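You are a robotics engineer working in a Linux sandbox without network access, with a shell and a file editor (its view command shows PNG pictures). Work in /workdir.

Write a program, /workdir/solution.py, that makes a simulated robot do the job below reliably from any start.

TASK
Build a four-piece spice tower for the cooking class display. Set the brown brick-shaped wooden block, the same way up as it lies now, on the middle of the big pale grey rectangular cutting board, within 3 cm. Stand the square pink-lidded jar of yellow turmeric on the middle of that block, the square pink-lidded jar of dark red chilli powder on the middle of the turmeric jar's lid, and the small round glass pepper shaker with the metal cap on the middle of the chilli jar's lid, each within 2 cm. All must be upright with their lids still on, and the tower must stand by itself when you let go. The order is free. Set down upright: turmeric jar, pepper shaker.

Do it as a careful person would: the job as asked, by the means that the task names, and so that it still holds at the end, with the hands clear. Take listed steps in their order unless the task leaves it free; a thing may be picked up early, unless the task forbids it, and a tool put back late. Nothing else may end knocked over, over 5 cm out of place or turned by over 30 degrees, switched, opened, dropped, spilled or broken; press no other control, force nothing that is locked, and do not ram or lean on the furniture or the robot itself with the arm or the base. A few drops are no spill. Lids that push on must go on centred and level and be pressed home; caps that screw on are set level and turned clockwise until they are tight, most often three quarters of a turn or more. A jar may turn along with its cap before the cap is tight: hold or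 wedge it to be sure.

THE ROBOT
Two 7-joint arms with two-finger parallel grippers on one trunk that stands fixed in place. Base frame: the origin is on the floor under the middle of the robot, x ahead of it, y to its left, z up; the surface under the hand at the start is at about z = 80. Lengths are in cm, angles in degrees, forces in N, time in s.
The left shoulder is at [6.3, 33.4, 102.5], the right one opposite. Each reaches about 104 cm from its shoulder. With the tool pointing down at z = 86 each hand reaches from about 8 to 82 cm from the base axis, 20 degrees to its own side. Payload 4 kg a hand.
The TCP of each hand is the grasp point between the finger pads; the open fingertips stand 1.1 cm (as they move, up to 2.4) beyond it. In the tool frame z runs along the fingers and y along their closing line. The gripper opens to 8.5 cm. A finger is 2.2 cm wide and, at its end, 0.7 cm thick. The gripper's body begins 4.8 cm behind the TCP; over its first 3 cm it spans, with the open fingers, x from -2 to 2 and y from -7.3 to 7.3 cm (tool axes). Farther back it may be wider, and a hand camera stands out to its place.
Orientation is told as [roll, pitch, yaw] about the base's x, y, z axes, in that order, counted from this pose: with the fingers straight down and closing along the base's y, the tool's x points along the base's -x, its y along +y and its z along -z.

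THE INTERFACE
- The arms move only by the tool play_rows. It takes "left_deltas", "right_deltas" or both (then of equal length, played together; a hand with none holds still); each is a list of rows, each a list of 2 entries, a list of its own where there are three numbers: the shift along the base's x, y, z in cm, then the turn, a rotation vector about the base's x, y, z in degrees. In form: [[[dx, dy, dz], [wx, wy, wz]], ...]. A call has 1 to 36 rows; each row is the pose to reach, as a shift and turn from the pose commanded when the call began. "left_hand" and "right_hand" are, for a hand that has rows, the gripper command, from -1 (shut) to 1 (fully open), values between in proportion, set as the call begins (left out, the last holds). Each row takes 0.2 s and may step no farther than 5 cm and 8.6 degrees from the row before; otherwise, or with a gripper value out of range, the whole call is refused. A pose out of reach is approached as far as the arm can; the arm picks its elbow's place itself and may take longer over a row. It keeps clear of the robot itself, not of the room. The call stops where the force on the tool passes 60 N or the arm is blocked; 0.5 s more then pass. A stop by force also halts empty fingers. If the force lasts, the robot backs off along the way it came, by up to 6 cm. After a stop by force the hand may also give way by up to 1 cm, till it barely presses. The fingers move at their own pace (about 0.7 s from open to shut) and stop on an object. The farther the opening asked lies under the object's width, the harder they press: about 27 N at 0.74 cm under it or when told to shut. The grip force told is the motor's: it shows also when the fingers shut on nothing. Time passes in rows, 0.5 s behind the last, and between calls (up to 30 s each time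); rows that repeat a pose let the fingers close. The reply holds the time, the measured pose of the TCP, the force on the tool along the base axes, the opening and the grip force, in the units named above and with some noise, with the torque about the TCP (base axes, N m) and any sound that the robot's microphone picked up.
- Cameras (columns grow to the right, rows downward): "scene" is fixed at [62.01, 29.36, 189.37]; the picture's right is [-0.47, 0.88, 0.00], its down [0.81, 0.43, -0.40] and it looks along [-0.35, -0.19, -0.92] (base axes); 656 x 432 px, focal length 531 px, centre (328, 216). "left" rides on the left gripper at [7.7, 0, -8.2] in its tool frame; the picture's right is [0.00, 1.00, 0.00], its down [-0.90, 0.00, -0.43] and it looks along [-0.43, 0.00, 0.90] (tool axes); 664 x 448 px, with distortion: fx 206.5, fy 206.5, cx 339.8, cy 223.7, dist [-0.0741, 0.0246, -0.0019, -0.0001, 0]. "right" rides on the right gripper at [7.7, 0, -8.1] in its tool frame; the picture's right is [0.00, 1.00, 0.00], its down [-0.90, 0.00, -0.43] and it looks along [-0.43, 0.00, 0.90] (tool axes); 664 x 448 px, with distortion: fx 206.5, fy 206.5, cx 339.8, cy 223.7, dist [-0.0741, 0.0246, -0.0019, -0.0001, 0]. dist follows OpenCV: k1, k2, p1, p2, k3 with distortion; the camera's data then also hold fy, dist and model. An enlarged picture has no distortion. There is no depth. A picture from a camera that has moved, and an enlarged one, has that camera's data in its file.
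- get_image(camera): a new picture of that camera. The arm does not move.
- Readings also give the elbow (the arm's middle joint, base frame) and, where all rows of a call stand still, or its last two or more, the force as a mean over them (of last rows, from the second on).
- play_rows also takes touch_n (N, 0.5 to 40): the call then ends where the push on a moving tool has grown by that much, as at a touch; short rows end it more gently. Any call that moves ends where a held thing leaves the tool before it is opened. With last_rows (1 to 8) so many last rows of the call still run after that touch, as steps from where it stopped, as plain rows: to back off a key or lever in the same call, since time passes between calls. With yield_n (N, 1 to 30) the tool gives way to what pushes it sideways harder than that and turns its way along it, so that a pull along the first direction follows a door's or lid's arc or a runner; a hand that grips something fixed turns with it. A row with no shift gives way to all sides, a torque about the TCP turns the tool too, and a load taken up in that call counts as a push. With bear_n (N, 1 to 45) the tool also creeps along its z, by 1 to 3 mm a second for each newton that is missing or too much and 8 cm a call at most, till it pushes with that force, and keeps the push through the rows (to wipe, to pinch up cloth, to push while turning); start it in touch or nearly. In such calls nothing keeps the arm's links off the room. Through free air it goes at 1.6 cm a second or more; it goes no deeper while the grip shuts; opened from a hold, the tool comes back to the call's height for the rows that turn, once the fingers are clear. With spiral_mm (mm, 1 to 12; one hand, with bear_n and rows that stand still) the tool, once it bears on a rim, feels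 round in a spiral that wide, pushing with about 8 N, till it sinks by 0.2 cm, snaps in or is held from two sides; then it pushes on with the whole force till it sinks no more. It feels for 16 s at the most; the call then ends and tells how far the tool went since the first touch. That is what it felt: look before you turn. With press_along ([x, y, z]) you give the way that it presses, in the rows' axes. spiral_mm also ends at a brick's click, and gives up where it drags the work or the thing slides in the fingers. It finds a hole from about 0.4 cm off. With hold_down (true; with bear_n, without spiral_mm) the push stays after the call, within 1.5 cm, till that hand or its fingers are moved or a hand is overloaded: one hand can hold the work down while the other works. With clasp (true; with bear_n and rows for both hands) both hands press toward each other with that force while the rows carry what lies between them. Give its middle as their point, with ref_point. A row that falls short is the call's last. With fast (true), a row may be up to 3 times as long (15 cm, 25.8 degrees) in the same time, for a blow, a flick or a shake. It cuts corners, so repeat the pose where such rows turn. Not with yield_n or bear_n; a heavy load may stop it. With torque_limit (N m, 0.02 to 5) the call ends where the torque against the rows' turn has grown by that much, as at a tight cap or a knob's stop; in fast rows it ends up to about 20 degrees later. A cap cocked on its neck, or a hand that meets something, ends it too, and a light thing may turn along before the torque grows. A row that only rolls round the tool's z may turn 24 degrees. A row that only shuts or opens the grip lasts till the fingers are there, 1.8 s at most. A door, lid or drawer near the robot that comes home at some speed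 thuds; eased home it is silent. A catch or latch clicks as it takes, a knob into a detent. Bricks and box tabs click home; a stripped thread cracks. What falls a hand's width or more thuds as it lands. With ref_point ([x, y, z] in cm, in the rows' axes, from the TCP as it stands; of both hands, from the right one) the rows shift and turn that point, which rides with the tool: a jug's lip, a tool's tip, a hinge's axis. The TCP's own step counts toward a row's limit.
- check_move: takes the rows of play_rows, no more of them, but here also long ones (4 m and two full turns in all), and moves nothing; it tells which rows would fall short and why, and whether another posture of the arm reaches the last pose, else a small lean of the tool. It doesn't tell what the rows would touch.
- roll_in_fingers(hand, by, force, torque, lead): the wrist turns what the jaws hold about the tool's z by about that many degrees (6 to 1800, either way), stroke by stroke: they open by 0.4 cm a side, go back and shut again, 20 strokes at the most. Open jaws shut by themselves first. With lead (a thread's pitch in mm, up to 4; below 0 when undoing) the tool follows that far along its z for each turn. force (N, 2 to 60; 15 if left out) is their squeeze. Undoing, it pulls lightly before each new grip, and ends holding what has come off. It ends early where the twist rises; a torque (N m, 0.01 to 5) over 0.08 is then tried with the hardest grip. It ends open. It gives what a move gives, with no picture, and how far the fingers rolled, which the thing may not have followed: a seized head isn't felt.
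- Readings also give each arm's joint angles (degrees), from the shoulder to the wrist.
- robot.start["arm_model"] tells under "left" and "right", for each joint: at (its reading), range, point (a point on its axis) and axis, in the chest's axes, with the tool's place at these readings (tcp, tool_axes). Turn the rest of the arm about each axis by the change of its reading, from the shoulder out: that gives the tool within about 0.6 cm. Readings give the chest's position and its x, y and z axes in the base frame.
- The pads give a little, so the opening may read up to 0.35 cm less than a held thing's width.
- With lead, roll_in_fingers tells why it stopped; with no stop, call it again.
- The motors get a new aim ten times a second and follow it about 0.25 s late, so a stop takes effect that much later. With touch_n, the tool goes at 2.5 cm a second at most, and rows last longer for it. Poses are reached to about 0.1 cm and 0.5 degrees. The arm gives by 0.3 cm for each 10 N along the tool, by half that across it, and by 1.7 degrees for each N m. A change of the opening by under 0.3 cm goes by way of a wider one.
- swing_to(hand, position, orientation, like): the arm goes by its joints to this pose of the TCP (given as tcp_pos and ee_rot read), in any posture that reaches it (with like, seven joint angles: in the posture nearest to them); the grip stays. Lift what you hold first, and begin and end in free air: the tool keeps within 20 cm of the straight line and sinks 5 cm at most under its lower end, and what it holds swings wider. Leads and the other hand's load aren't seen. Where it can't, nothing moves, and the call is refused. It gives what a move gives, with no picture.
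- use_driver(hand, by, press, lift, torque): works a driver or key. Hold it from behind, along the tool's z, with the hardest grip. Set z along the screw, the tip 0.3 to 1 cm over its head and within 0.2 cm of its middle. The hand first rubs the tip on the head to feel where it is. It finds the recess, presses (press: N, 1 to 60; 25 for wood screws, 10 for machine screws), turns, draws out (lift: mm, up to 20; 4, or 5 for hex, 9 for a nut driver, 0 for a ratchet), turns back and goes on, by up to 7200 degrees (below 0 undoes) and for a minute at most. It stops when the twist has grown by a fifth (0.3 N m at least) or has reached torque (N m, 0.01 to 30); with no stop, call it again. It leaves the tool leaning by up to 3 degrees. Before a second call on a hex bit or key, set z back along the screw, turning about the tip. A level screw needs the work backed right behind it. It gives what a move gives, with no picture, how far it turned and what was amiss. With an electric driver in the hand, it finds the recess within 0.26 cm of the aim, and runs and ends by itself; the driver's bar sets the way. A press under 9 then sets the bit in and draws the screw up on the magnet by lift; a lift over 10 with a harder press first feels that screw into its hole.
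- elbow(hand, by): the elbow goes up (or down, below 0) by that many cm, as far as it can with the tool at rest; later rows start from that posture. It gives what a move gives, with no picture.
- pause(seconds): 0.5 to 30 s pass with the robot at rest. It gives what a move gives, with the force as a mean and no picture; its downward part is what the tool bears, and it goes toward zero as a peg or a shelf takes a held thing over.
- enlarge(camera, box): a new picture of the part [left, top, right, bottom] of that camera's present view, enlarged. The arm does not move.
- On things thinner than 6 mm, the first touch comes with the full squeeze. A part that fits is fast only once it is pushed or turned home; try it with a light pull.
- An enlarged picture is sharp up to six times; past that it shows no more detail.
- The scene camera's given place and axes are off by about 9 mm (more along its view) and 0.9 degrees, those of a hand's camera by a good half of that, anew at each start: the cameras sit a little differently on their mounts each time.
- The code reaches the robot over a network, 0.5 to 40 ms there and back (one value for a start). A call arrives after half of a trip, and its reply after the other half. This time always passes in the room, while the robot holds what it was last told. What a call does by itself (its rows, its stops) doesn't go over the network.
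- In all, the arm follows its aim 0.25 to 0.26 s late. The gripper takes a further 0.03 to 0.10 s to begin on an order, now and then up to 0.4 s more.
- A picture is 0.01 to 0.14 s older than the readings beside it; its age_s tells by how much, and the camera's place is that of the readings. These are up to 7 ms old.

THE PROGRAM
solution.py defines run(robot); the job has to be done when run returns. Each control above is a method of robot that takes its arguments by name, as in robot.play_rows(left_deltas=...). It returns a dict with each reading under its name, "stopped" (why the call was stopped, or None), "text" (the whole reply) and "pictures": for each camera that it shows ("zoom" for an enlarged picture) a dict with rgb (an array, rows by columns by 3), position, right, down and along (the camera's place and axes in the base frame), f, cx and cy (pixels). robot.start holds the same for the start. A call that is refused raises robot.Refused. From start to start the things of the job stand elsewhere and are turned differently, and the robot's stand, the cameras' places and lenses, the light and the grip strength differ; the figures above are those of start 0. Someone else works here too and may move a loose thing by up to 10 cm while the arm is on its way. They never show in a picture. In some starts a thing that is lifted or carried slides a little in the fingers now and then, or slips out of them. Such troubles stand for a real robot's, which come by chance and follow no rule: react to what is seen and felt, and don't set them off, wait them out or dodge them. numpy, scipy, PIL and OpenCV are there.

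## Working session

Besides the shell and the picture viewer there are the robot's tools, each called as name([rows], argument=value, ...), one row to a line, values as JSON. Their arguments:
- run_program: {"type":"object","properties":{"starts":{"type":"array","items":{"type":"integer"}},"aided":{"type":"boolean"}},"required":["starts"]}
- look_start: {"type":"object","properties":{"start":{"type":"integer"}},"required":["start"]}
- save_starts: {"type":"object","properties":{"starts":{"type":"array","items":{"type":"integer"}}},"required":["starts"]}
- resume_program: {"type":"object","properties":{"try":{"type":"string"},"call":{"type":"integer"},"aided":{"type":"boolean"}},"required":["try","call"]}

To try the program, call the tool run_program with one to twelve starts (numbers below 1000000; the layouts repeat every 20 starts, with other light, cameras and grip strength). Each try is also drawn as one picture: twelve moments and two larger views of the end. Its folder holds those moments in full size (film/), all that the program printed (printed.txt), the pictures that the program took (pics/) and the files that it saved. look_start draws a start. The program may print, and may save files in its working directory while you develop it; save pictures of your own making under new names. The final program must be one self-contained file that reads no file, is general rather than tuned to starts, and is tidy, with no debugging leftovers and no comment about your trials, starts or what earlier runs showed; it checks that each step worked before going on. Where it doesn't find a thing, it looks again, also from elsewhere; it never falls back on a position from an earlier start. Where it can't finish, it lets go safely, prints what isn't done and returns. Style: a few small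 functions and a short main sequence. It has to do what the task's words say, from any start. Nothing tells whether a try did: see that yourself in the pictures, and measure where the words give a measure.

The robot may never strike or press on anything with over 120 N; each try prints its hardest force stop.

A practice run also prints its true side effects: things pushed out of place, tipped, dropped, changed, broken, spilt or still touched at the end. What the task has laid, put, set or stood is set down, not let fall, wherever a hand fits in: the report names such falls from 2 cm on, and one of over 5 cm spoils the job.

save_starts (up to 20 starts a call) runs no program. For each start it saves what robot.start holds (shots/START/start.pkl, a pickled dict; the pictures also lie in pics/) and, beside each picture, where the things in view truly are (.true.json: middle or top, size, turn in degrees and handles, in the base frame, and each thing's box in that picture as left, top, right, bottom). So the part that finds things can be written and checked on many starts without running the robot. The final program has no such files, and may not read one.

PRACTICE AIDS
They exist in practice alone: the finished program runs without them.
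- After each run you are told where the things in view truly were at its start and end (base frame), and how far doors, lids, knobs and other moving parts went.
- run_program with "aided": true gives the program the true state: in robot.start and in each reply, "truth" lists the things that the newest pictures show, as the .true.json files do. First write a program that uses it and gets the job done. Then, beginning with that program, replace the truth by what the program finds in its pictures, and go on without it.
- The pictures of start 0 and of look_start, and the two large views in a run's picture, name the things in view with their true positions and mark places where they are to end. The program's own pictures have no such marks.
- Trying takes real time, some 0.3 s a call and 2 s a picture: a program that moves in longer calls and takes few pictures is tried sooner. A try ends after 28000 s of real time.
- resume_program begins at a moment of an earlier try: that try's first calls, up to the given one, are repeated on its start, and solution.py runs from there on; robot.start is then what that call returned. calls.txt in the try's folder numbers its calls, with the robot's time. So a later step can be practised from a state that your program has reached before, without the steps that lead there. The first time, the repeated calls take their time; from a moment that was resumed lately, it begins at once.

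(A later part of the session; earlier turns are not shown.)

```bash
cd /workdir; ls runs/* runs/002_start0/pics; grep -E "^(left|right) go" runs/002_start0/printed.txt | cut -c1-330; grep -v -E "^(left|right|chest|clock)" runs/002_start0/printed.txt | cut -c1-200 | head -30
```

```text
runs/002_start0:
calls.txt
data.pkl
film
film.png
pics
printed.txt
solution.py

runs/002_start0/pics:
000_left.json
000_left.png
000_right.json
000_right.png
000_scene.json
000_scene.png
005_right.json
005_right.png
006_zoom.json
006_zoom.png
008_right.json
008_right.png
009_zoom.json
009_zoom.png
012_right.json
012_right.png
013_zoom.json
013_zoom.png
015_scene.json
015_scene.png
017_left.json
017_left.png
021_left.json
021_left.png
026_left.json
026_left.png
030_left.json
030_left.png
038_left.json
038_left.png
043_left.json
043_left.png
047_left.json
047_left.png
056_left.json
056_left.png
061_left.json
061_left.png
065_left.json
065_left.png
074_right.json
074_right.png
079_right.json
079_right.png
083_right.json
083_right.png
093_left.json
093_left.png
097_left.json
097_left.png
101_left.json
101_left.png
106_left.json
106_left.png
107_scene.json
107_scene.png
right go [ 35 -45 112] -90 None {} -> [ 34.95 -45.18 112.01] [ -0.1   0.1 -89.9] F [-0.2  0.2  0.2] M [ 0.05 -0.03  0.02] w 8.53 0.1 [-47.5   0.9 -24.7  92.2   0.3  87.2 112.9] None t 3.6 []
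left go [ 35  10 115] 90 None {} -> [ 34.98  10.   115.04] [ 0.   0.  89.9] F [ 0.6 -0.1 -0.2] M [ 0.    0.02 -0.02] w 8.52 0.0 [44.9  7.5  8.1 79.2 -1.1 93.3 53.1] None t 7.2 []
right go [ 50.  -33.7 102. ] -90 None {} -> [ 50.1  -33.52 101.85] [ -0.2   0.1 -89.8] F [-0.3 -0.3 -0.2] M [0.   0.03 0.  ] w 8.53 0.1 [-23.8  23.3 -33.7  86.6  13.1  74.3  78.9] None t 9.3 []
right go [ 35.  -29.7 102. ] -90 None {} -> [ 34.93 -29.59 102.02] [  0.1   0.  -90.3] F [0.8 0.6 1. ] M [0.03 0.03 0.  ] w 8.53 0.1 [-29.5   0.9 -36.1 110.9   0.6  68.3  82.9] None t 11.2 []
right go [ 60.  -14.2 102. ] -90 None {} -> [ 60.17 -14.39 102.04] [ -0.1   0.  -90.3] F [-0.1  0.3 -0.2] M [0.01 0.   0.  ] w 8.53 0.1 [  4.3  42.1 -34.3  55.5  22.1  88.   57.8] None t 14.0 []
right go [ 35 -45 112] -90 None {} -> [ 34.77 -45.02 112.14] [  0.    0.  -89.8] F [ 0.3 -0.1 -0.8] M [0.05 0.02 0.04] w 8.53 0.0 [-50.    0.5 -27.1  92.2   0.2  87.3 113. ] None t 17.9 []
left go [ 39.9  49.6 118. ] 90 None {} -> [ 39.86  49.68 117.85] [ 0.1  0.1 89.9] F [0.  0.3 0.4] M [-0.02  0.    0.01] w 8.52 0.1 [  6.   10.1  41.7  73.1  -6.8  99.4 124.2] None t 21.5 []
left go [ 35.4  -6.8 117.8] 90 None {} -> [ 35.6   -7.   117.85] [ 0.  -0.1 90.4] F [-0.5 -0.3 -0.3] M [0.   0.02 0.01] w 8.52 0.0 [ 57.2  27.9   8.5  45.2  -4.1 107.2  38.7] None t 26.5 []
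left go [35.4 -6.8 92.5] 90 1 {} -> [35.24 -6.68 92.52] [ 0.   0.1 90. ] F [1.2 0.7 0.5] M [-0.01 -0.02  0.03] w 8.52 0.1 [59.1 31.   8.9 87.9 -5.3 61.5 41. ] None t 29.1 []
left go [35.4 -6.8 85.5] None None {'touch_n': 6} -> [35.27 -6.67 85.55] [ 0.   0.1 90. ] F [ 0.2 -0.1 -0.2] M [ 0.01 -0.02 -0.03] w 8.52 0.1 [58.2 36.3  7.5 93.2 -5.8 50.9 41.6] None t 32.5 []
left go None None -1 {} -> [35.2  -6.75 85.58] [-0.1  0.2 90. ] F [-0.3  0.1 -0.7] M [-0.1  -0.11 -0.02] w 7.0 26.8 [58.3 36.2  7.5 93.2 -5.8 50.8 41.4] None t 34.0 []
left go [35.4 -6.8 98. ] None None {} -> [35.71 -6.78 98.1 ] [-0.1  0.2 90.1] F [-0.2 -1.1 -4.1] M [0.01 0.02 0.  ] w 7.0 26.8 [58.8 28.2  9.1 81.6 -4.6 70.4 40.7] None t 35.6 []
left go [39.9 41.9 98.1] 90 None {} -> [37.45 15.54 98.06] [-0.1  0.2 89.9] F [-0.3 -1.  -0.6] M [ 0.06 -0.05  0.04] w 0.0 20.4 [ 38.3  11.   11.5 107.2  -2.7  61.9  64.4] stopped in row 11 (left hand): the held thing left the tool; the commanded pose is now the measured one t 38.2 []
left go [39.9 41.9 88.6] None None {} -> [39.85 42.06 88.54] [ 0.   0.3 89.9] F [-1.   0.6 -1. ] M [ 0.    0.   -0.04] w 0.0 20.4 [  1.9  19.1  22.  118.6 -10.5  44.2 116.7] None t 41.0 []
left go [39.9 41.9 85.6] None None {'touch_n': 3} -> [39.89 41.66 85.64] [-0.1  0.2 89.9] F [-0.9  0.4 -0.8] M [ 0.   -0.02 -0.03] w 0.0 20.3 [  0.9  22.4  20.2 121.  -12.6  38.5 118. ] None t 44.1 []
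left go None None 1 {} -> [39.89 41.66 85.65] [-0.1  0.2 89.9] F [ 0.1  0.  -0.3] M [-0.05  0.01 -0.02] w 8.56 0.1 [  0.9  22.4  20.2 121.  -12.6  38.5 118. ] None t 46.1 []
left go [39.9 41.9 98.6] None None {} -> [39.96 41.87 98.69] [-0.2  0.2 89.8] F [0.  0.  0.9] M [0.01 0.01 0.  ] w 8.56 0.0 [  3.8   9.6  22.  108.1  -4.3  62.9 110.1] None t 47.6 []
left go [ 35. -22. 100.] 90 None {} -> [ 35.15 -21.95  99.86] [ 0.   0.1 89.9] F [0.2 0.8 0.2] M [ 0.01 -0.01  0.  ] w 8.56 0.0 [62.4 46.8  1.3 44.  -1.  89.1 28.7] None t 53.0 []
left go [ 35. -22.  92.] 90 1 {} -> [ 34.81 -22.09  92.01] [ 0.   0.1 89.8] F [ 0.2 -0.1  1. ] M [-0.02  0.01  0.02] w 8.56 0.0 [63.3 48.5  2.5 55.1 -1.9 76.3 29. ] None t 54.1 []
left go [ 35. -22.  85.] None None {'touch_n': 6} -> [ 35.11 -21.84  85.08] [-0.1  0.2 89.9] F [ 0.4 -0.4 -0.3] M [-0.01 -0.03  0.01] w 8.56 0.0 [62.8 51.9  1.9 61.4 -1.6 66.6 29.2] None t 57.6 []
left go None None -1 {} -> [ 35.11 -21.86  85.13] [-0.1  0.2 89.8] F [-0.1 -0.5 -0.3] M [ 0.    0.   -0.03] w 7.26 26.5 [62.8 51.8  1.9 61.4 -1.6 66.6 29.2] None t 59.1 []
left go [ 35. -22.  98.] None None {} -> [ 34.84 -21.97  97.78] [-0.1  0.1 89.8] F [ 0.4 -0.6 -3.2] M [0.01 0.   0.06] w 7.26 27.2 [62.7 46.7  1.3 48.  -1.  85.2 28.5] None t 60.7 []
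left go [39.9 41.9 97.8] 90 None {} -> [39.97 41.96 97.9 ] [ 0.   0.1 90.2] F [ 0.1  0.1 -3.5] M [ 0.01 -0.01  0.01] w 7.26 26.8 [  4.4  10.4  23.1 108.8  -4.7  61.8 110.3] None t 66.1 []
left go [39.9 41.9 96.1] None None {} -> [39.94 41.81 96.05] [ 0.1  0.1 90.2] F [ 0.3  0.  -2. ] M [ 0.03 -0.02  0.03] w 7.26 27.0 [  4.1  11.7  22.7 111.1  -5.4  58.3 110.8] None t 67.2 []
left go [39.9 41.9 93.1] None None {'touch_n': 3} -> [39.94 41.77 93.15] [ 0.1  0.1 90.2] F [ 0.5  0.  -3.9] M [-0.02  0.02  0.03] w 7.26 26.6 [  3.2  14.3  22.1 114.2  -6.8  52.8 112.1] None t 70.5 []
left go None None 1 {} -> [39.94 41.77 93.16] [ 0.1  0.1 90.2] F [-0.3 -0.5 -0.2] M [ 0.02  0.04 -0.04] w 8.56 0.1 [  3.2  14.3  22.  114.2  -6.8  52.8 112.1] None t 71.8 []
left go [ 39.9  41.9 106.1] None None {} -> [ 39.82  42.01 106.12] [ 0.   0.1 90.2] F [ 0.7 -0.6 -0.6] M [-0.01  0.02 -0.02] w 8.56 0.0 [  4.2   5.8  21.7  97.9  -2.3  76.7 107.8] None t 73.3 []
left go [ 39.9  41.9 112. ] None None {} -> [ 40.03  41.74 111.99] [ 0.   0.1 90.2] F [ 0.6  0.5 -0.9] M [ 0.04  0.05 -0.01] w 8.56 0.1 [  4.3   4.8  21.2  88.1  -1.8  87.4 106.8] None t 74.5 []
left go [ 60.   -6.5 112. ] 110 None {} -> [ 57.4   -0.59 111.85] [-1.000e-01  5.000e-01  1.078e+02] F [-0.5 -0.6  0.3] M [ 0.   -0.01 -0.03] w 8.56 0.1 [ 33.   52.5   1.2   9.6  -1.4 117.4  39.3] None t 78.9 []
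left go [60.  -6.5 91. ] 110 1 {} -> [59.95 -6.46 90.98] [-1.000e-01  2.000e-01  1.098e+02] F [ 0.7  0.5 -0.6] M [0.02 0.   0.  ] w 8.56 0.0 [36.3 57.3  0.8 38.6 -0.7 83.8 34.4] None t 81.4 []
left go [60.  -6.5 84. ] None None {'touch_n': 6} -> [59.98 -6.48 84.06] [-1.000e-01  2.000e-01  1.098e+02] F [ 0.7 -1.2 -0.3] M [-0.01  0.01  0.  ] w 8.56 0.0 [36.2 60.   0.5 45.6 -0.5 74.1 34.3] None t 84.8 []
left go None None -1 {} -> [59.98 -6.48 84.08] [ -0.2   0.2 109.8] F [-0.9  0.4  0.8] M [-0.01  0.01  0.03] w 7.27 26.9 [36.2 60.   0.5 45.6 -0.5 74.1 34.3] None t 86.7 []
left go [ 60.   -6.5 106. ] None None {} -> [ 59.94  -6.45 102.89] [ -0.3   0.5 109.8] F [-0.1  0.8 -3. ] M [0.01 0.   0.03] w 7.27 27.1 [ 36.1  64.3   0.7   1.1  -0.7 114.   34.1] None t 89.0 []
left go [ 39.9  41.9 102.9] 90 None {} -> [ 39.97  41.83 102.75] [-0.4  0.4 90. ] F [ 0.2  0.1 -2.6] M [-0.04 -0.01 -0.05] w 7.27 26.7 [-11.    7.1   4.8 102.5  -1.1  70.1 106.2] None t 93.6 []
left go [ 39.9  41.9 103.7] None None {} -> [ 39.91  41.96 103.7 ] [-0.4  0.4 90. ] F [ 0.2  0.1 -3. ] M [0.   0.01 0.02] w 7.27 26.6 [-11.1   6.7   4.9 101.2  -1.1  71.9 106.3] None t 94.8 []
left go [ 39.9  41.9 100.7] None None {'touch_n': 3} -> [ 39.8   41.82 100.73] [-0.4  0.4 90. ] F [ 0.6  0.  -2.7] M [-0.01 -0.03  0.  ] w 7.27 26.2 [-11.2   8.    4.7 105.4  -1.2  66.4 106.4] None t 98.2 []
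left go None None 1 {} -> [ 39.83  41.83 100.69] [-0.4  0.4 90. ] F [ 0.8 -0.4  0.8] M [0.01 0.   0.03] w 8.48 0.0 [-11.2   8.1   4.7 105.4  -1.3  66.4 106.4] None t 99.5 []
left go [ 39.9  41.9 113.7] None None {} -> [ 39.97  41.82 113.74] [-0.4  0.4 89.9] F [-0.4  0.5  0.4] M [-0.02 -0.02 -0.03] w 8.48 0.0 [-10.9   4.7   4.8  84.9  -0.9  90.2 105.7] None t 101.1 []
left go [ 35  25 125] None None {} -> [ 35.04  25.05 124.98] [-0.4  0.4 89.9] F [-0.3  0.4 -0.5] M [0.   0.   0.01] w 8.48 0.0 [ 5.500e+00  1.000e+00 -9.600e+00  6.780e+01 -1.000e-01  1.108e+02
right go [ 50.  -26.  112.1] -90 None {} -> [ 50.01 -26.01 112.08] [ -0.2  -0.1 -89.8] F [-0.2  0.2 -0.5] M [0.   0.   0.04] w 8.53 0.0 [-14.5  22.2 -37.5  69.6  13.3  92.5  69.9] None t 105.9 []
right go [ 50. -26.  90.] -90 1 {} -> [ 49.99 -25.99  90.06] [  0.    0.2 -90.3] F [-0.6  0.9  1. ] M [ 0.01 -0.04 -0.03] w 8.53 0.0 [-13.9  31.9 -34.   98.5  20.7  56.   61.9] None t 108.3 []
right go [ 50. -26.  83.] None None {'touch_n': 6} -> [ 50.08 -25.92  83.08] [  0.    0.2 -90.3] F [-0.1 -0.5 -0.3] M [0.01 0.01 0.01] w 8.53 0.1 [-11.   38.1 -30.  103.   25.3  45.6  58. ] None t 111.7 []
right go None None -1 {} -> [ 50.08 -25.97  83.06] [  0.    0.2 -90.3] F [-0.2  0.  -0.6] M [0.02 0.   0.04] w 4.7 26.4 [-11.1  38.1 -30.  103.1  25.3  45.6  58. ] None t 113.5 []
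right go [ 50. -26.  87.] None None {} -> [ 50.05 -25.99  86.96] [  0.    0.2 -90.3] F [-0.1  0.7 -1.4] M [0.01 0.01 0.01] w 4.7 27.0 [-12.7  34.5 -32.3 100.8  22.6  51.2  60.3] None t 114.6 []
right go [45. -5. 87.] -90 None {} -> [44.95 -4.95 87.02] [  0.    0.2 -89.9] F [ 0.1  0.7 -1. ] M [-0.01  0.01  0.  ] w 4.7 26.3 [ 16.2  37.7 -30.7  94.   22.4  54.5  35.3] None t 117.2 []
right go [45 -5 85] None None {} -> [45.04 -5.04 84.94] [  0.    0.2 -89.9] F [ 0.1  0.1 -0.9] M [-0.06  0.    0.03] w 4.7 26.6 [ 16.7  39.4 -29.7  95.3  23.5  51.5  34.5] None t 118.3 []
right go [45 -5 82] None None {'touch_n': 3} -> [44.97 -4.98 83.06] [  0.    0.2 -89.9] F [-0.1 -0.4  0.8] M [ 0.03 -0.03  0.  ] w 4.7 26.7 [ 17.4  41.  -28.7  96.4  24.6  48.8  33.6] stopped in row 10 (right hand): the force on the tool changed by as much as was asked; the commanded pose now lies on the row's line, as far along
right go None None 1 {} -> [44.97 -4.98 83.06] [  0.    0.2 -89.9] F [ 0.   0.1 -0.2] M [ 0.01 -0.01  0.06] w 8.52 0.1 [ 17.4  41.  -28.7  96.4  24.6  48.8  33.6] None t 122.4 []
right go [45 -5 95] None None {} -> [44.98 -5.03 94.96] [  0.1   0.2 -89.9] F [ 0.4 -0.5 -0.2] M [ 0.04 -0.02  0.01] w 8.52 0.0 [ 14.7  31.9 -33.1  87.3  18.2  66.   38.9] None t 124.1 []
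right go [ 35 -45 112] -90 None {} -> [ 35.02 -45.04 112.12] [  0.1   0.2 -89.9] F [ 0.4 -0.3 -0.4] M [-0.01 -0.01 -0.01] w 8.52 0.1 [-3.79e+01  5.00e-01 -1.49e+01  9.23e+01 -1.00e-01  8.73e+01  1.13e+02] None t 128.0 []
left go [ 45  -5 120] None None {} -> [ 44.82  -4.35 120.32] [-1.2  1.3 89.9] F [-0.5 -0.4 -0.5] M [0.01 0.02 0.  ] w 8.48 0.1 [ 42.2  37.4  -6.4  23.7   4.4 117.3  44.9] None t 131.2 []
left go [ 45.   -5.  120.3] 90 None {} -> [ 44.96  -4.92 120.2 ] [-1.2  1.3 89.9] F [-0.3  0.2  0.2] M [-0.01  0.03  0.  ] w 8.48 0.1 [ 43.8  38.6  -1.   21.4   0.6 118.3  45.8] None t 132.5 []
left go [45 -5 90] 90 1 {} -> [44.91 -5.   90.09] [-1.1  1.2 89.9] F [-1.  -0.4  0.1] M [-0.01  0.    0.01] w 8.48 0.1 [43.1 37.8 -1.8 80.2  1.2 60.4 45. ] None t 135.4 []
left go [45 -5 83] None None {'touch_n': 6} -> [45.17 -4.95 83.02] [-1.2  1.3 89.9] F [-0.8  0.  -0.5] M [-0.01  0.01  0.01] w 8.48 0.0 [42.7 43.2 -2.1 84.6  1.7 50.5 44.7] None t 138.9 []
left go None None -1 {} -> [45.17 -4.94 83.03] [-1.1  1.3 90.4] F [ 0.5 -0.2 -0.5] M [0.02 0.01 0.01] w 4.66 27.0 [42.7 43.2 -2.  84.5  1.6 50.6 44.4] None t 140.4 []
left go [ 45  -5 112] None None {} -> [45.04 -5.05 99.05] [-1.8  1.9 90.4] F [-1.4  0.4  2. ] M [-0.02 -0.08 -0.02] w 0.02 17.3 [43.  32.7 -1.8 71.9  1.  72.7 44.8] stopped in row 8 (left hand): the held thing left the tool; the commanded pose is now the measured one t 142.4 []
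left go [39.9 41.9 99. ] 90 None {} -> [39.99 42.1  98.51] [-1.6  1.8 89.9] F [ 0.1 -0.1 -0.4] M [ 0.01 -0.01 -0.03] w 0.02 17.8 [ -7.6   9.1  11.  108.6  -4.5  61.6 110.8] None t 146.6 []
left go [ 39.9  41.9 110.1] None None {} -> [ 39.76  41.87 110.21] [-1.7  1.8 89.8] F [-0.7  0.6  0.4] M [ 0.01 -0.03  0.04] w 0.02 18.1 [ -7.1   3.9  10.7  92.3  -2.9  82.9 108.2] None t 148.1 []
left go [ 39.9  41.9 107.1] None None {'touch_n': 3} -> [ 39.95  41.77 107.05] [-1.5  1.8 89.8] F [-0.8  0.7 -0.2] M [-0.04 -0.02  0.02] w 0.02 17.7 [ -7.1   4.9  10.4  97.   -3.1  77.3 108.3] None t 151.5 []
left go None None 1 {} -> [ 39.95  41.78 107.07] [-1.6  1.8 89.8] F [-0.3  0.6  0.3] M [ 0.02  0.05 -0.01] w 8.52 0.0 [ -7.1   4.9  10.4  97.   -3.1  77.3 108.3] None t 153.5 []
left go [ 39.9  41.9 120.1] None None {} -> [ 39.87  41.88 120.03] [-1.6  1.8 89.9] F [-1.1 -1.   0. ] M [ 0.03 -0.03  0.  ] w 8.52 0.0 [ -7.4   4.8  10.8  73.2  -3.1 101.  107.6] None t 155.0 []
{'wooden display block': {'name': 'wooden display block', 'centre': [35.4, -6.8, 84.0], 'size': [12.0, 7.0, 8.0], 'yaw': 90.0, 'tilt': 0, 'foot_top_z': [80.0, 88.0]}, 'board': {'name': 'board', 'top':
pepper shaker taken ['stopped', 'text', 'taken', 'truth', 'pictures']
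pepper shaker zoom 4.73 times; it has an f, cx and cy of its own ['stopped', 'text', '4.73 times; it has an f, cx and cy of its own', 'truth', 'pictures']
turmeric jar taken ['stopped', 'text', 'taken', 'truth', 'pictures']
turmeric jar zoom 4.73 times; it has an f, cx and cy of its own ['stopped', 'text', '4.73 times; it has an f, cx and cy of its own', 'truth', 'pictures']
chilli powder jar taken ['stopped', 'text', 'taken', 'truth', 'pictures']
chilli powder jar zoom 4.73 times; it has an f, cx and cy of its own ['stopped', 'text', '4.73 times; it has an f, cx and cy of its own', 'truth', 'pictures']
scene taken ['stopped', 'text', 'taken', 'truth', 'pictures']
board taken ['stopped', 'text', 'taken', 'truth', 'pictures']
hover taken ['stopped', 'text', 'taken', 'truth', 'pictures']
held taken ['stopped', 'text', 'taken', 'truth', 'pictures']
over taken ['stopped', 'text', 'taken', 'truth', 'pictures']
hover taken ['stopped', 'text', 'taken', 'truth', 'pictures']
held taken ['stopped', 'text', 'taken', 'truth', 'pictures']
over taken ['stopped', 'text', 'taken', 'truth', 'pictures']
hover taken ['stopped', 'text', 'taken', 'truth', 'pictures']
held taken ['stopped', 'text', 'taken', 'truth', 'pictures']
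over taken ['stopped', 'text', 'taken', 'truth', 'pictures']
  7.500e+01] None t 103.4 []
hover taken ['stopped', 'text', 'taken', 'truth', 'pictures']
held taken ['stopped', 'text', 'taken', 'truth', 'pictures']
over taken ['stopped', 'text', 'taken', 'truth', 'pictures']
stopped in row 10 (right hand): the force on the tool changed by as much as was asked; the commanded pose now lies on the row's line, as far along as the tool got
hover taken ['stopped', 'text', 'taken', 'truth', 'pictures']
held taken ['stopped', 'text', 'taken', 'truth', 'pictures']
over taken ['stopped', 'text', 'taken', 'truth', 'pictures']
end taken ['stopped', 'text', 'taken', 'truth', 'pictures']
end taken ['stopped', 'text', 'taken', 'truth', 'pictures']
```

View /workdir/runs/002_start0/film.png

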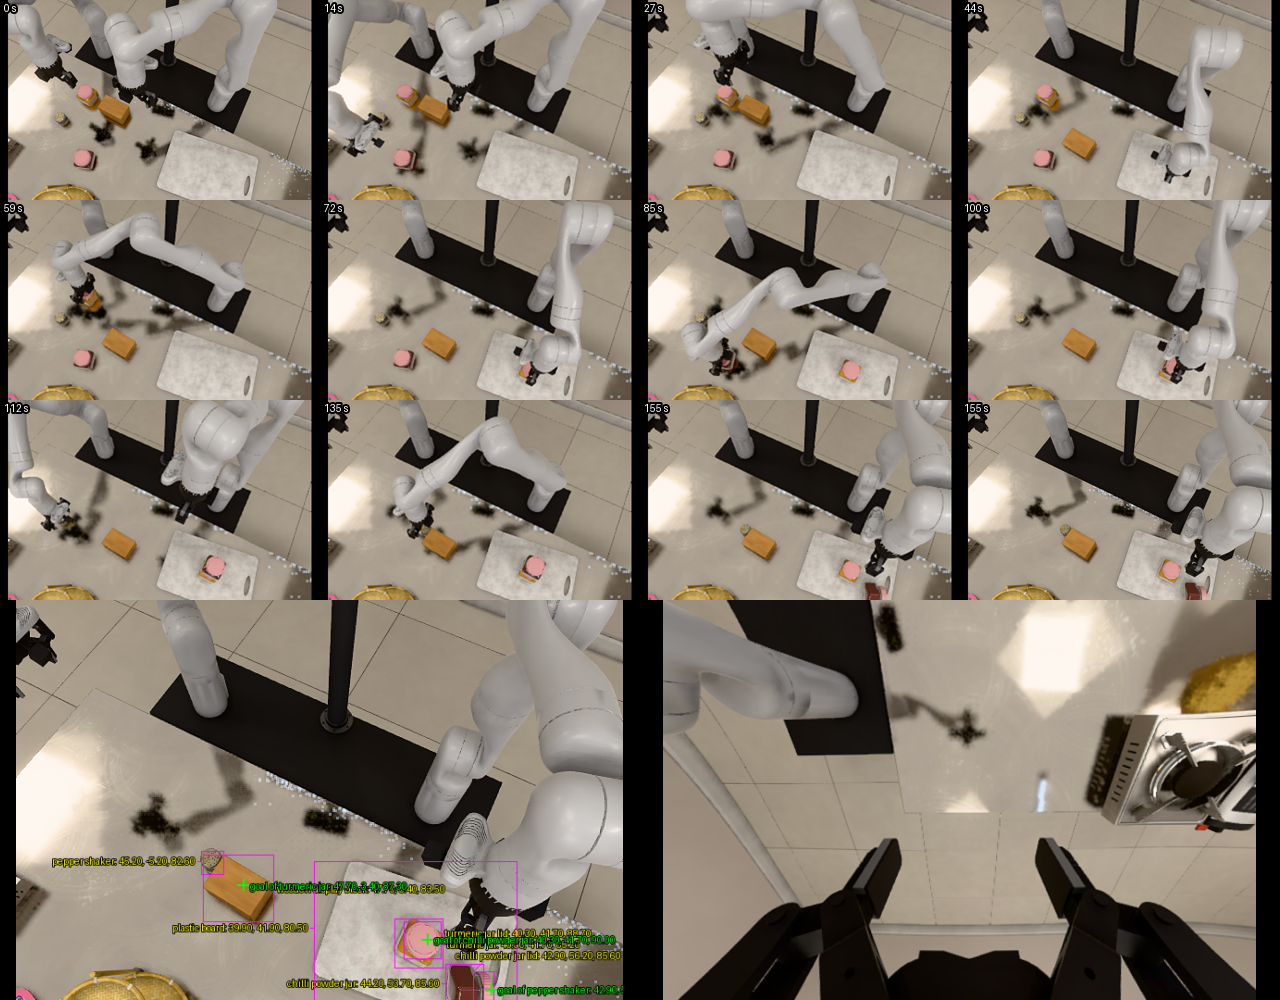

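```bash
cd /workdir; cat > dev/mont.py <<'E'
import sys,cv2,numpy as np
out,cols,w=sys.argv[1],int(sys.argv[2]),int(sys.argv[3])
h=w*448//664
ims=[]
for f in sys.argv[4:]:
    i=cv2.imread(f); s=min(w/i.shape[1],h/i.shape[0]); i=cv2.resize(i,None,fx=s,fy=s,interpolation=cv2.INTER_AREA if s<1 else cv2.INTER_CUBIC)
    c=np.zeros((h,w,3),np.uint8); c[:i.shape[0],:i.shape[1]]=i[:h,:w]
    ims.append(cv2.putText(c,f.split('/')[-1][:-4],(5,18),0,.6,(0,0,255),2))
while len(ims)%cols: ims.append(ims[0]*0)
cv2.imwrite(out,np.vstack([np.hstack(ims[i:i+cols]) for i in range(0,len(ims),cols)]))
E
cd runs/002_start0/pics; python3 /workdir/dev/mont.py /workdir/dev/a.png 3 600 005_right.png 008_right.png 012_right.png 006_zoom.png 009_zoom.png 013_zoom.png 017_left.png 021_left.png 026_left.png;  python3 /workdir/dev/mont.py /workdir/dev/b.png 3 600 038_left.png 043_left.png 056_left.png 061_left.png 065_left.png 074_right.png 079_right.png 093_left.png 097_left.png; cat 006_zoom.json; cat 005_right.json; head -30 ../calls.txt | cut -c1-200
```

```text
{"position": [50.21, -25.85, 109.85], "right": [1.0, 0.0038, -0.003], "down": [0.0047, -0.9031, 0.4293], "along": [-0.001, -0.4293, -0.9031], "f": 976.6, "cx": 330.9, "cy": 701.8, "age_s": 0.025}{"position": [50.22, -25.86, 109.85], "right": [1.0, 0.0036, -0.0031], "down": [0.0045, -0.903, 0.4294], "along": [-0.0012, -0.4294, -0.903], "f": 206.5, "cx": 339.8, "cy": 223.7, "fy": 206.5, "dist": [-0.0741, 0.0246, -0.0019, -0.0001, 0], "model": "radial", "age_s": 0.042}1 3.6 s play_rows
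2 7.2 s play_rows
3 9.3 s play_rows
4 9.4 s get_image
5 9.4 s enlarge
6 11.2 s play_rows
7 11.2 s get_image
8 11.3 s enlarge
9 14.0 s play_rows
10 14.1 s get_image
11 14.1 s enlarge
12 17.9 s play_rows
13 17.9 s get_image
14 21.5 s play_rows
15 21.6 s get_image
16 26.5 s play_rows
17 29.1 s play_rows
18 29.1 s get_image
19 32.5 s play_rows
20 34.0 s play_rows
21 35.6 s play_rows
22 35.6 s get_image
23 38.2 s play_rows
24 41.0 s play_rows
25 41.0 s get_image
26 44.1 s play_rows
27 46.1 s play_rows
28 47.6 s play_rows
29 53.0 s play_rows
30 54.1 s play_rows
```

View /workdir/dev/a.png

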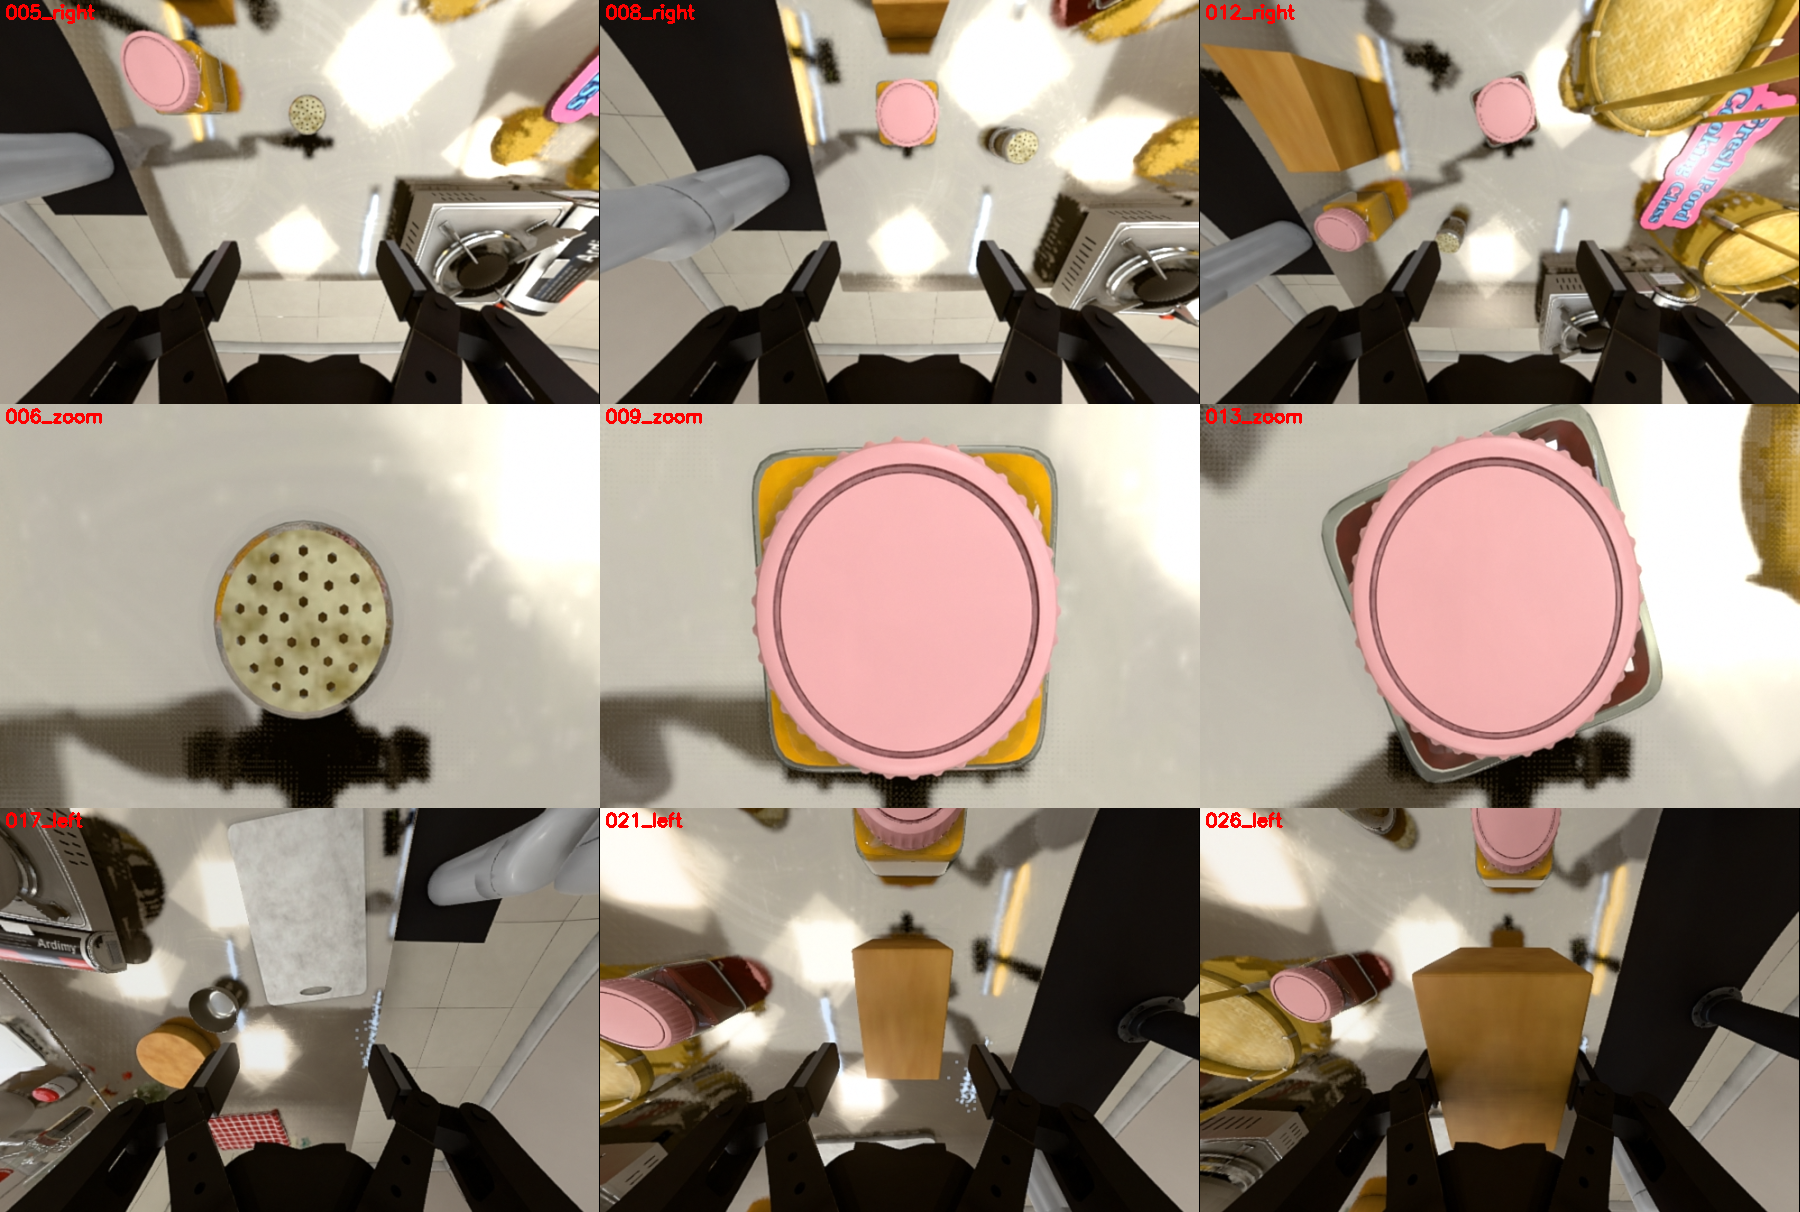

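View /workdir/dev/b.png

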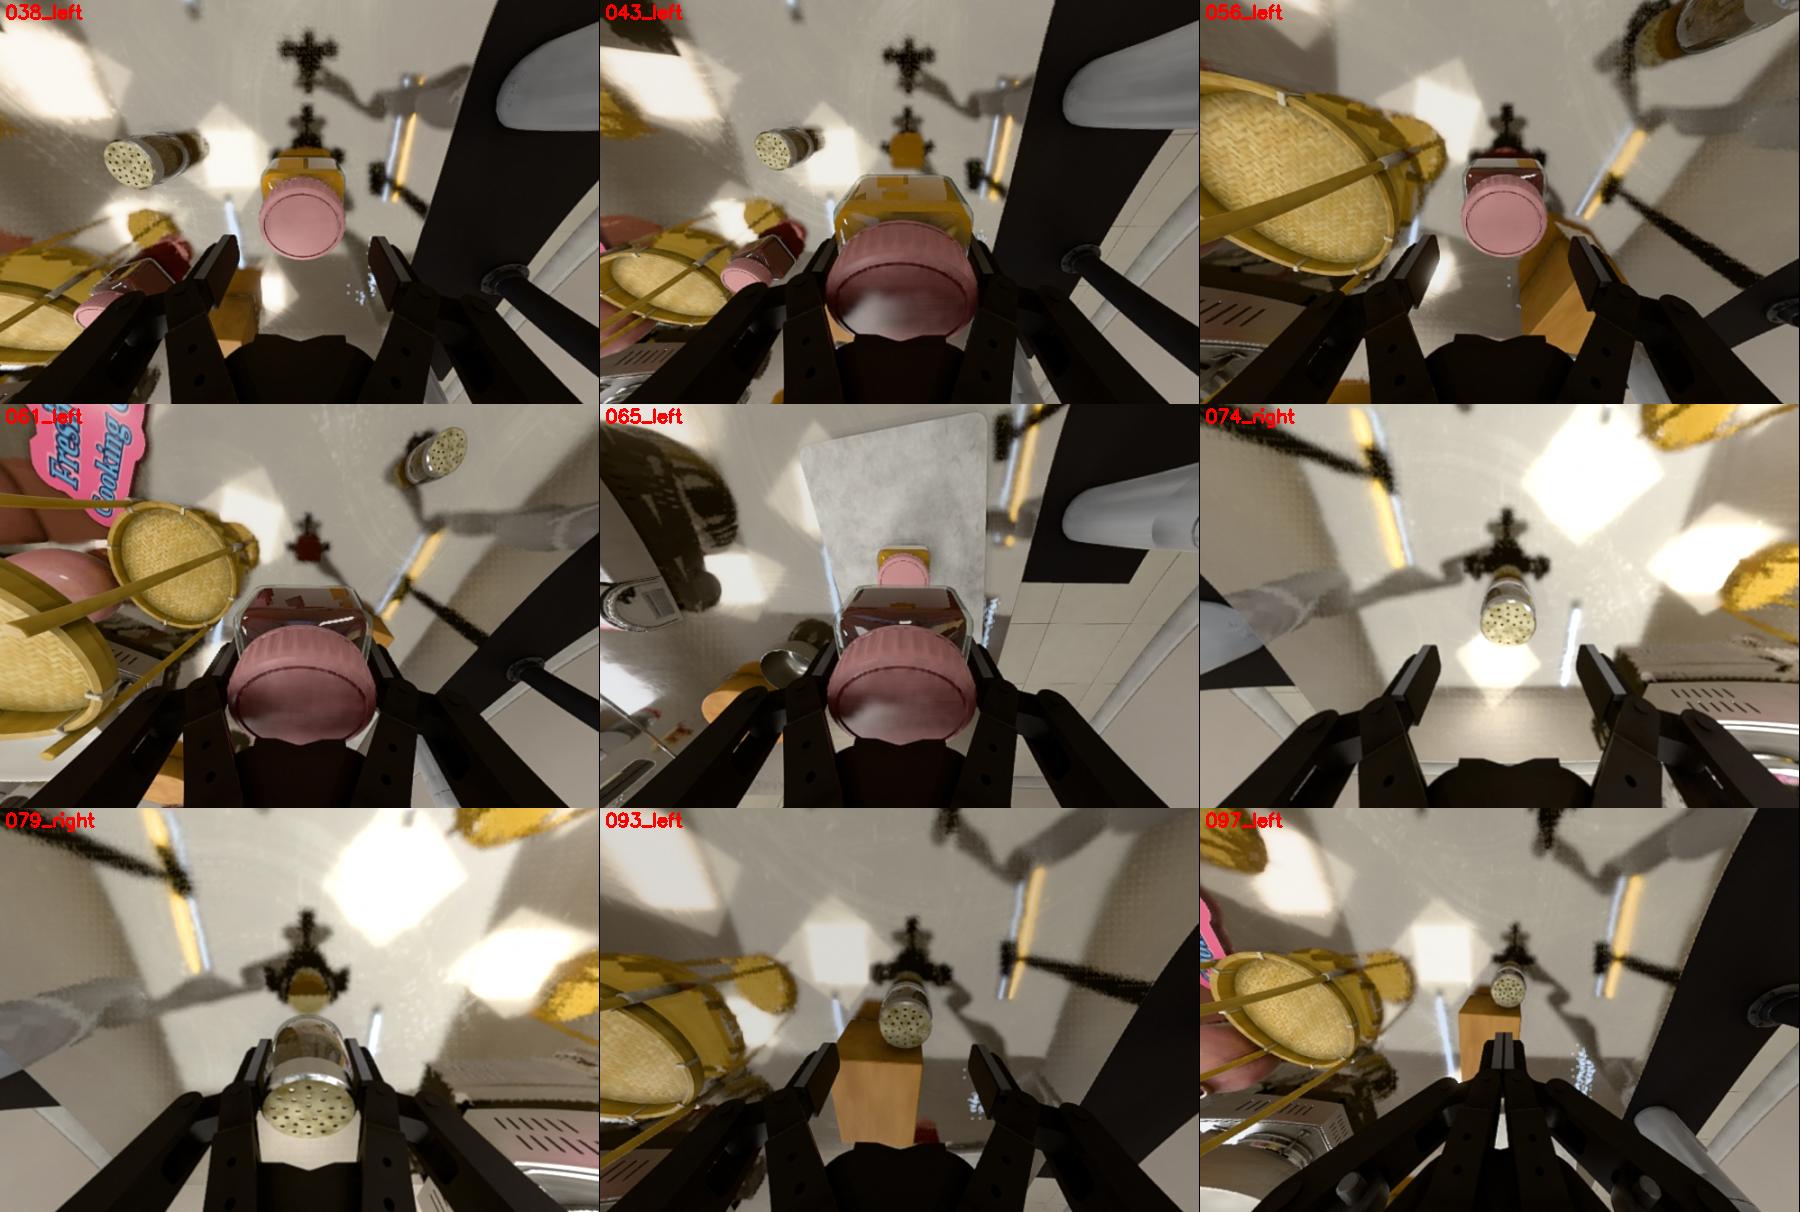

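```bash
cd /workdir; cat > dev/arm.py <<'E'
import numpy as np, pickle
from scipy.spatial.transform import Rotation as Rot
np.set_printoptions(suppress=True,precision=2,linewidth=200)
class Arm:
    def __init__(s, robot, side):
        s.robot, s.side, s.last = robot, side, robot.start
        s.yaw=0.
    def get(s,k): return np.array(s.last[f"{s.side}_{k}"])
    @property
    def pos(s): return s.get('tcp_pos')
    def go(s, pos=None, yaw=None, grip=None, step=3.5, still=0, quiet=False, **kw):
        p0=s.pos; y0=s.yaw
        e=s.get('ee_rot'); y0=y0+(e[2]-y0+180)%360-180
        d=np.zeros(3) if pos is None else np.array(pos,float)-p0
        dy=0 if yaw is None else yaw-y0
        n=int(max(np.linalg.norm(d)*1.3/step, abs(dy)*1.3/8.3, 2))+1
        u=np.interp(np.arange(1,n+1)/n,np.linspace(0,1,101),np.cumsum(np.clip(np.minimum(np.linspace(0,1,101),1-np.linspace(0,1,101))/.2,0,1))); u/=u[-1]
        u=list(u)+[1]*still
        rows=[[list(d*t),[0,0,dy*t]] for t in u]
        a={f"{s.side}_deltas":rows}
        if grip is not None: a[f"{s.side}_hand"]=grip
        s.last=s.robot.play_rows(**a,**kw); s.yaw=y0+dy
        r=s.last
        if not quiet: print(s.side[0],'t',r['clock'],s.pos,'F',s.get('wrist_force'),'M',s.get('moment'),'w',s.get('width'),s.get('grasp_force'),(r['stopped'] or '')[:60],r.get('sound',''))
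        return r
E
cat dev/arm.py > solution.py; cat >> solution.py <<'E'
def run(robot):
    L,R=Arm(robot,'left'),Arm(robot,'right')
    def truth(n):
        r=robot.get_image(camera='left')
        T={t['name']:t for t in r['truth']}
        if n not in T: T={t['name']:t for t in robot.get_image(camera='scene')['truth']}
        t=T.get(n)
        if t: print('      ',n[:8],'rel',np.array(t['centre'])-L.pos,t['yaw'],t['tilt'],t['foot_top_z'])
        return t
    R.go([35,-50,112],-90,quiet=True)
    L.go([35,10,112],90,quiet=True)
    n='wooden display block'
    c=[t for t in robot.start['truth'] if t['name']==n][0]['centre']
    b=[t for t in robot.start['truth'] if t['name']=='board'][0]['top']
    L.go([c[0],c[1],100],quiet=True)
    for k in range(6):
        t=truth(n); c=t['centre']
        if t['tilt']>20: break
        L.go([c[0],c[1],95],90+(t['yaw']-90+90)%180-90,grip=1,quiet=True)
        z=t['foot_top_z'][1]-3.8
        L.go([c[0],c[1],z],touch_n=6,quiet=True); L.go(grip=-1,still=2)
        h=84.2+(4 if k<4 else 8)
        L.go([c[0],c[1],h],still=3); truth(n)
        d=np.array(b[:2] if k%2==0 else [40,0]); a=L.pos[:2]
        for u in (.5,1):
            r=L.go([*(a+(d-a)*u),h],still=3); truth(n)
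            if r['stopped']: print(r['text'][-300:]); break
        if L.get('width')>1:
            L.go([*L.pos[:2],83.5],step=.8,touch_n=3)
        L.go(grip=1,quiet=True); L.go([*L.pos[:2],98],quiet=True)
E
```

```text
(no output)
```

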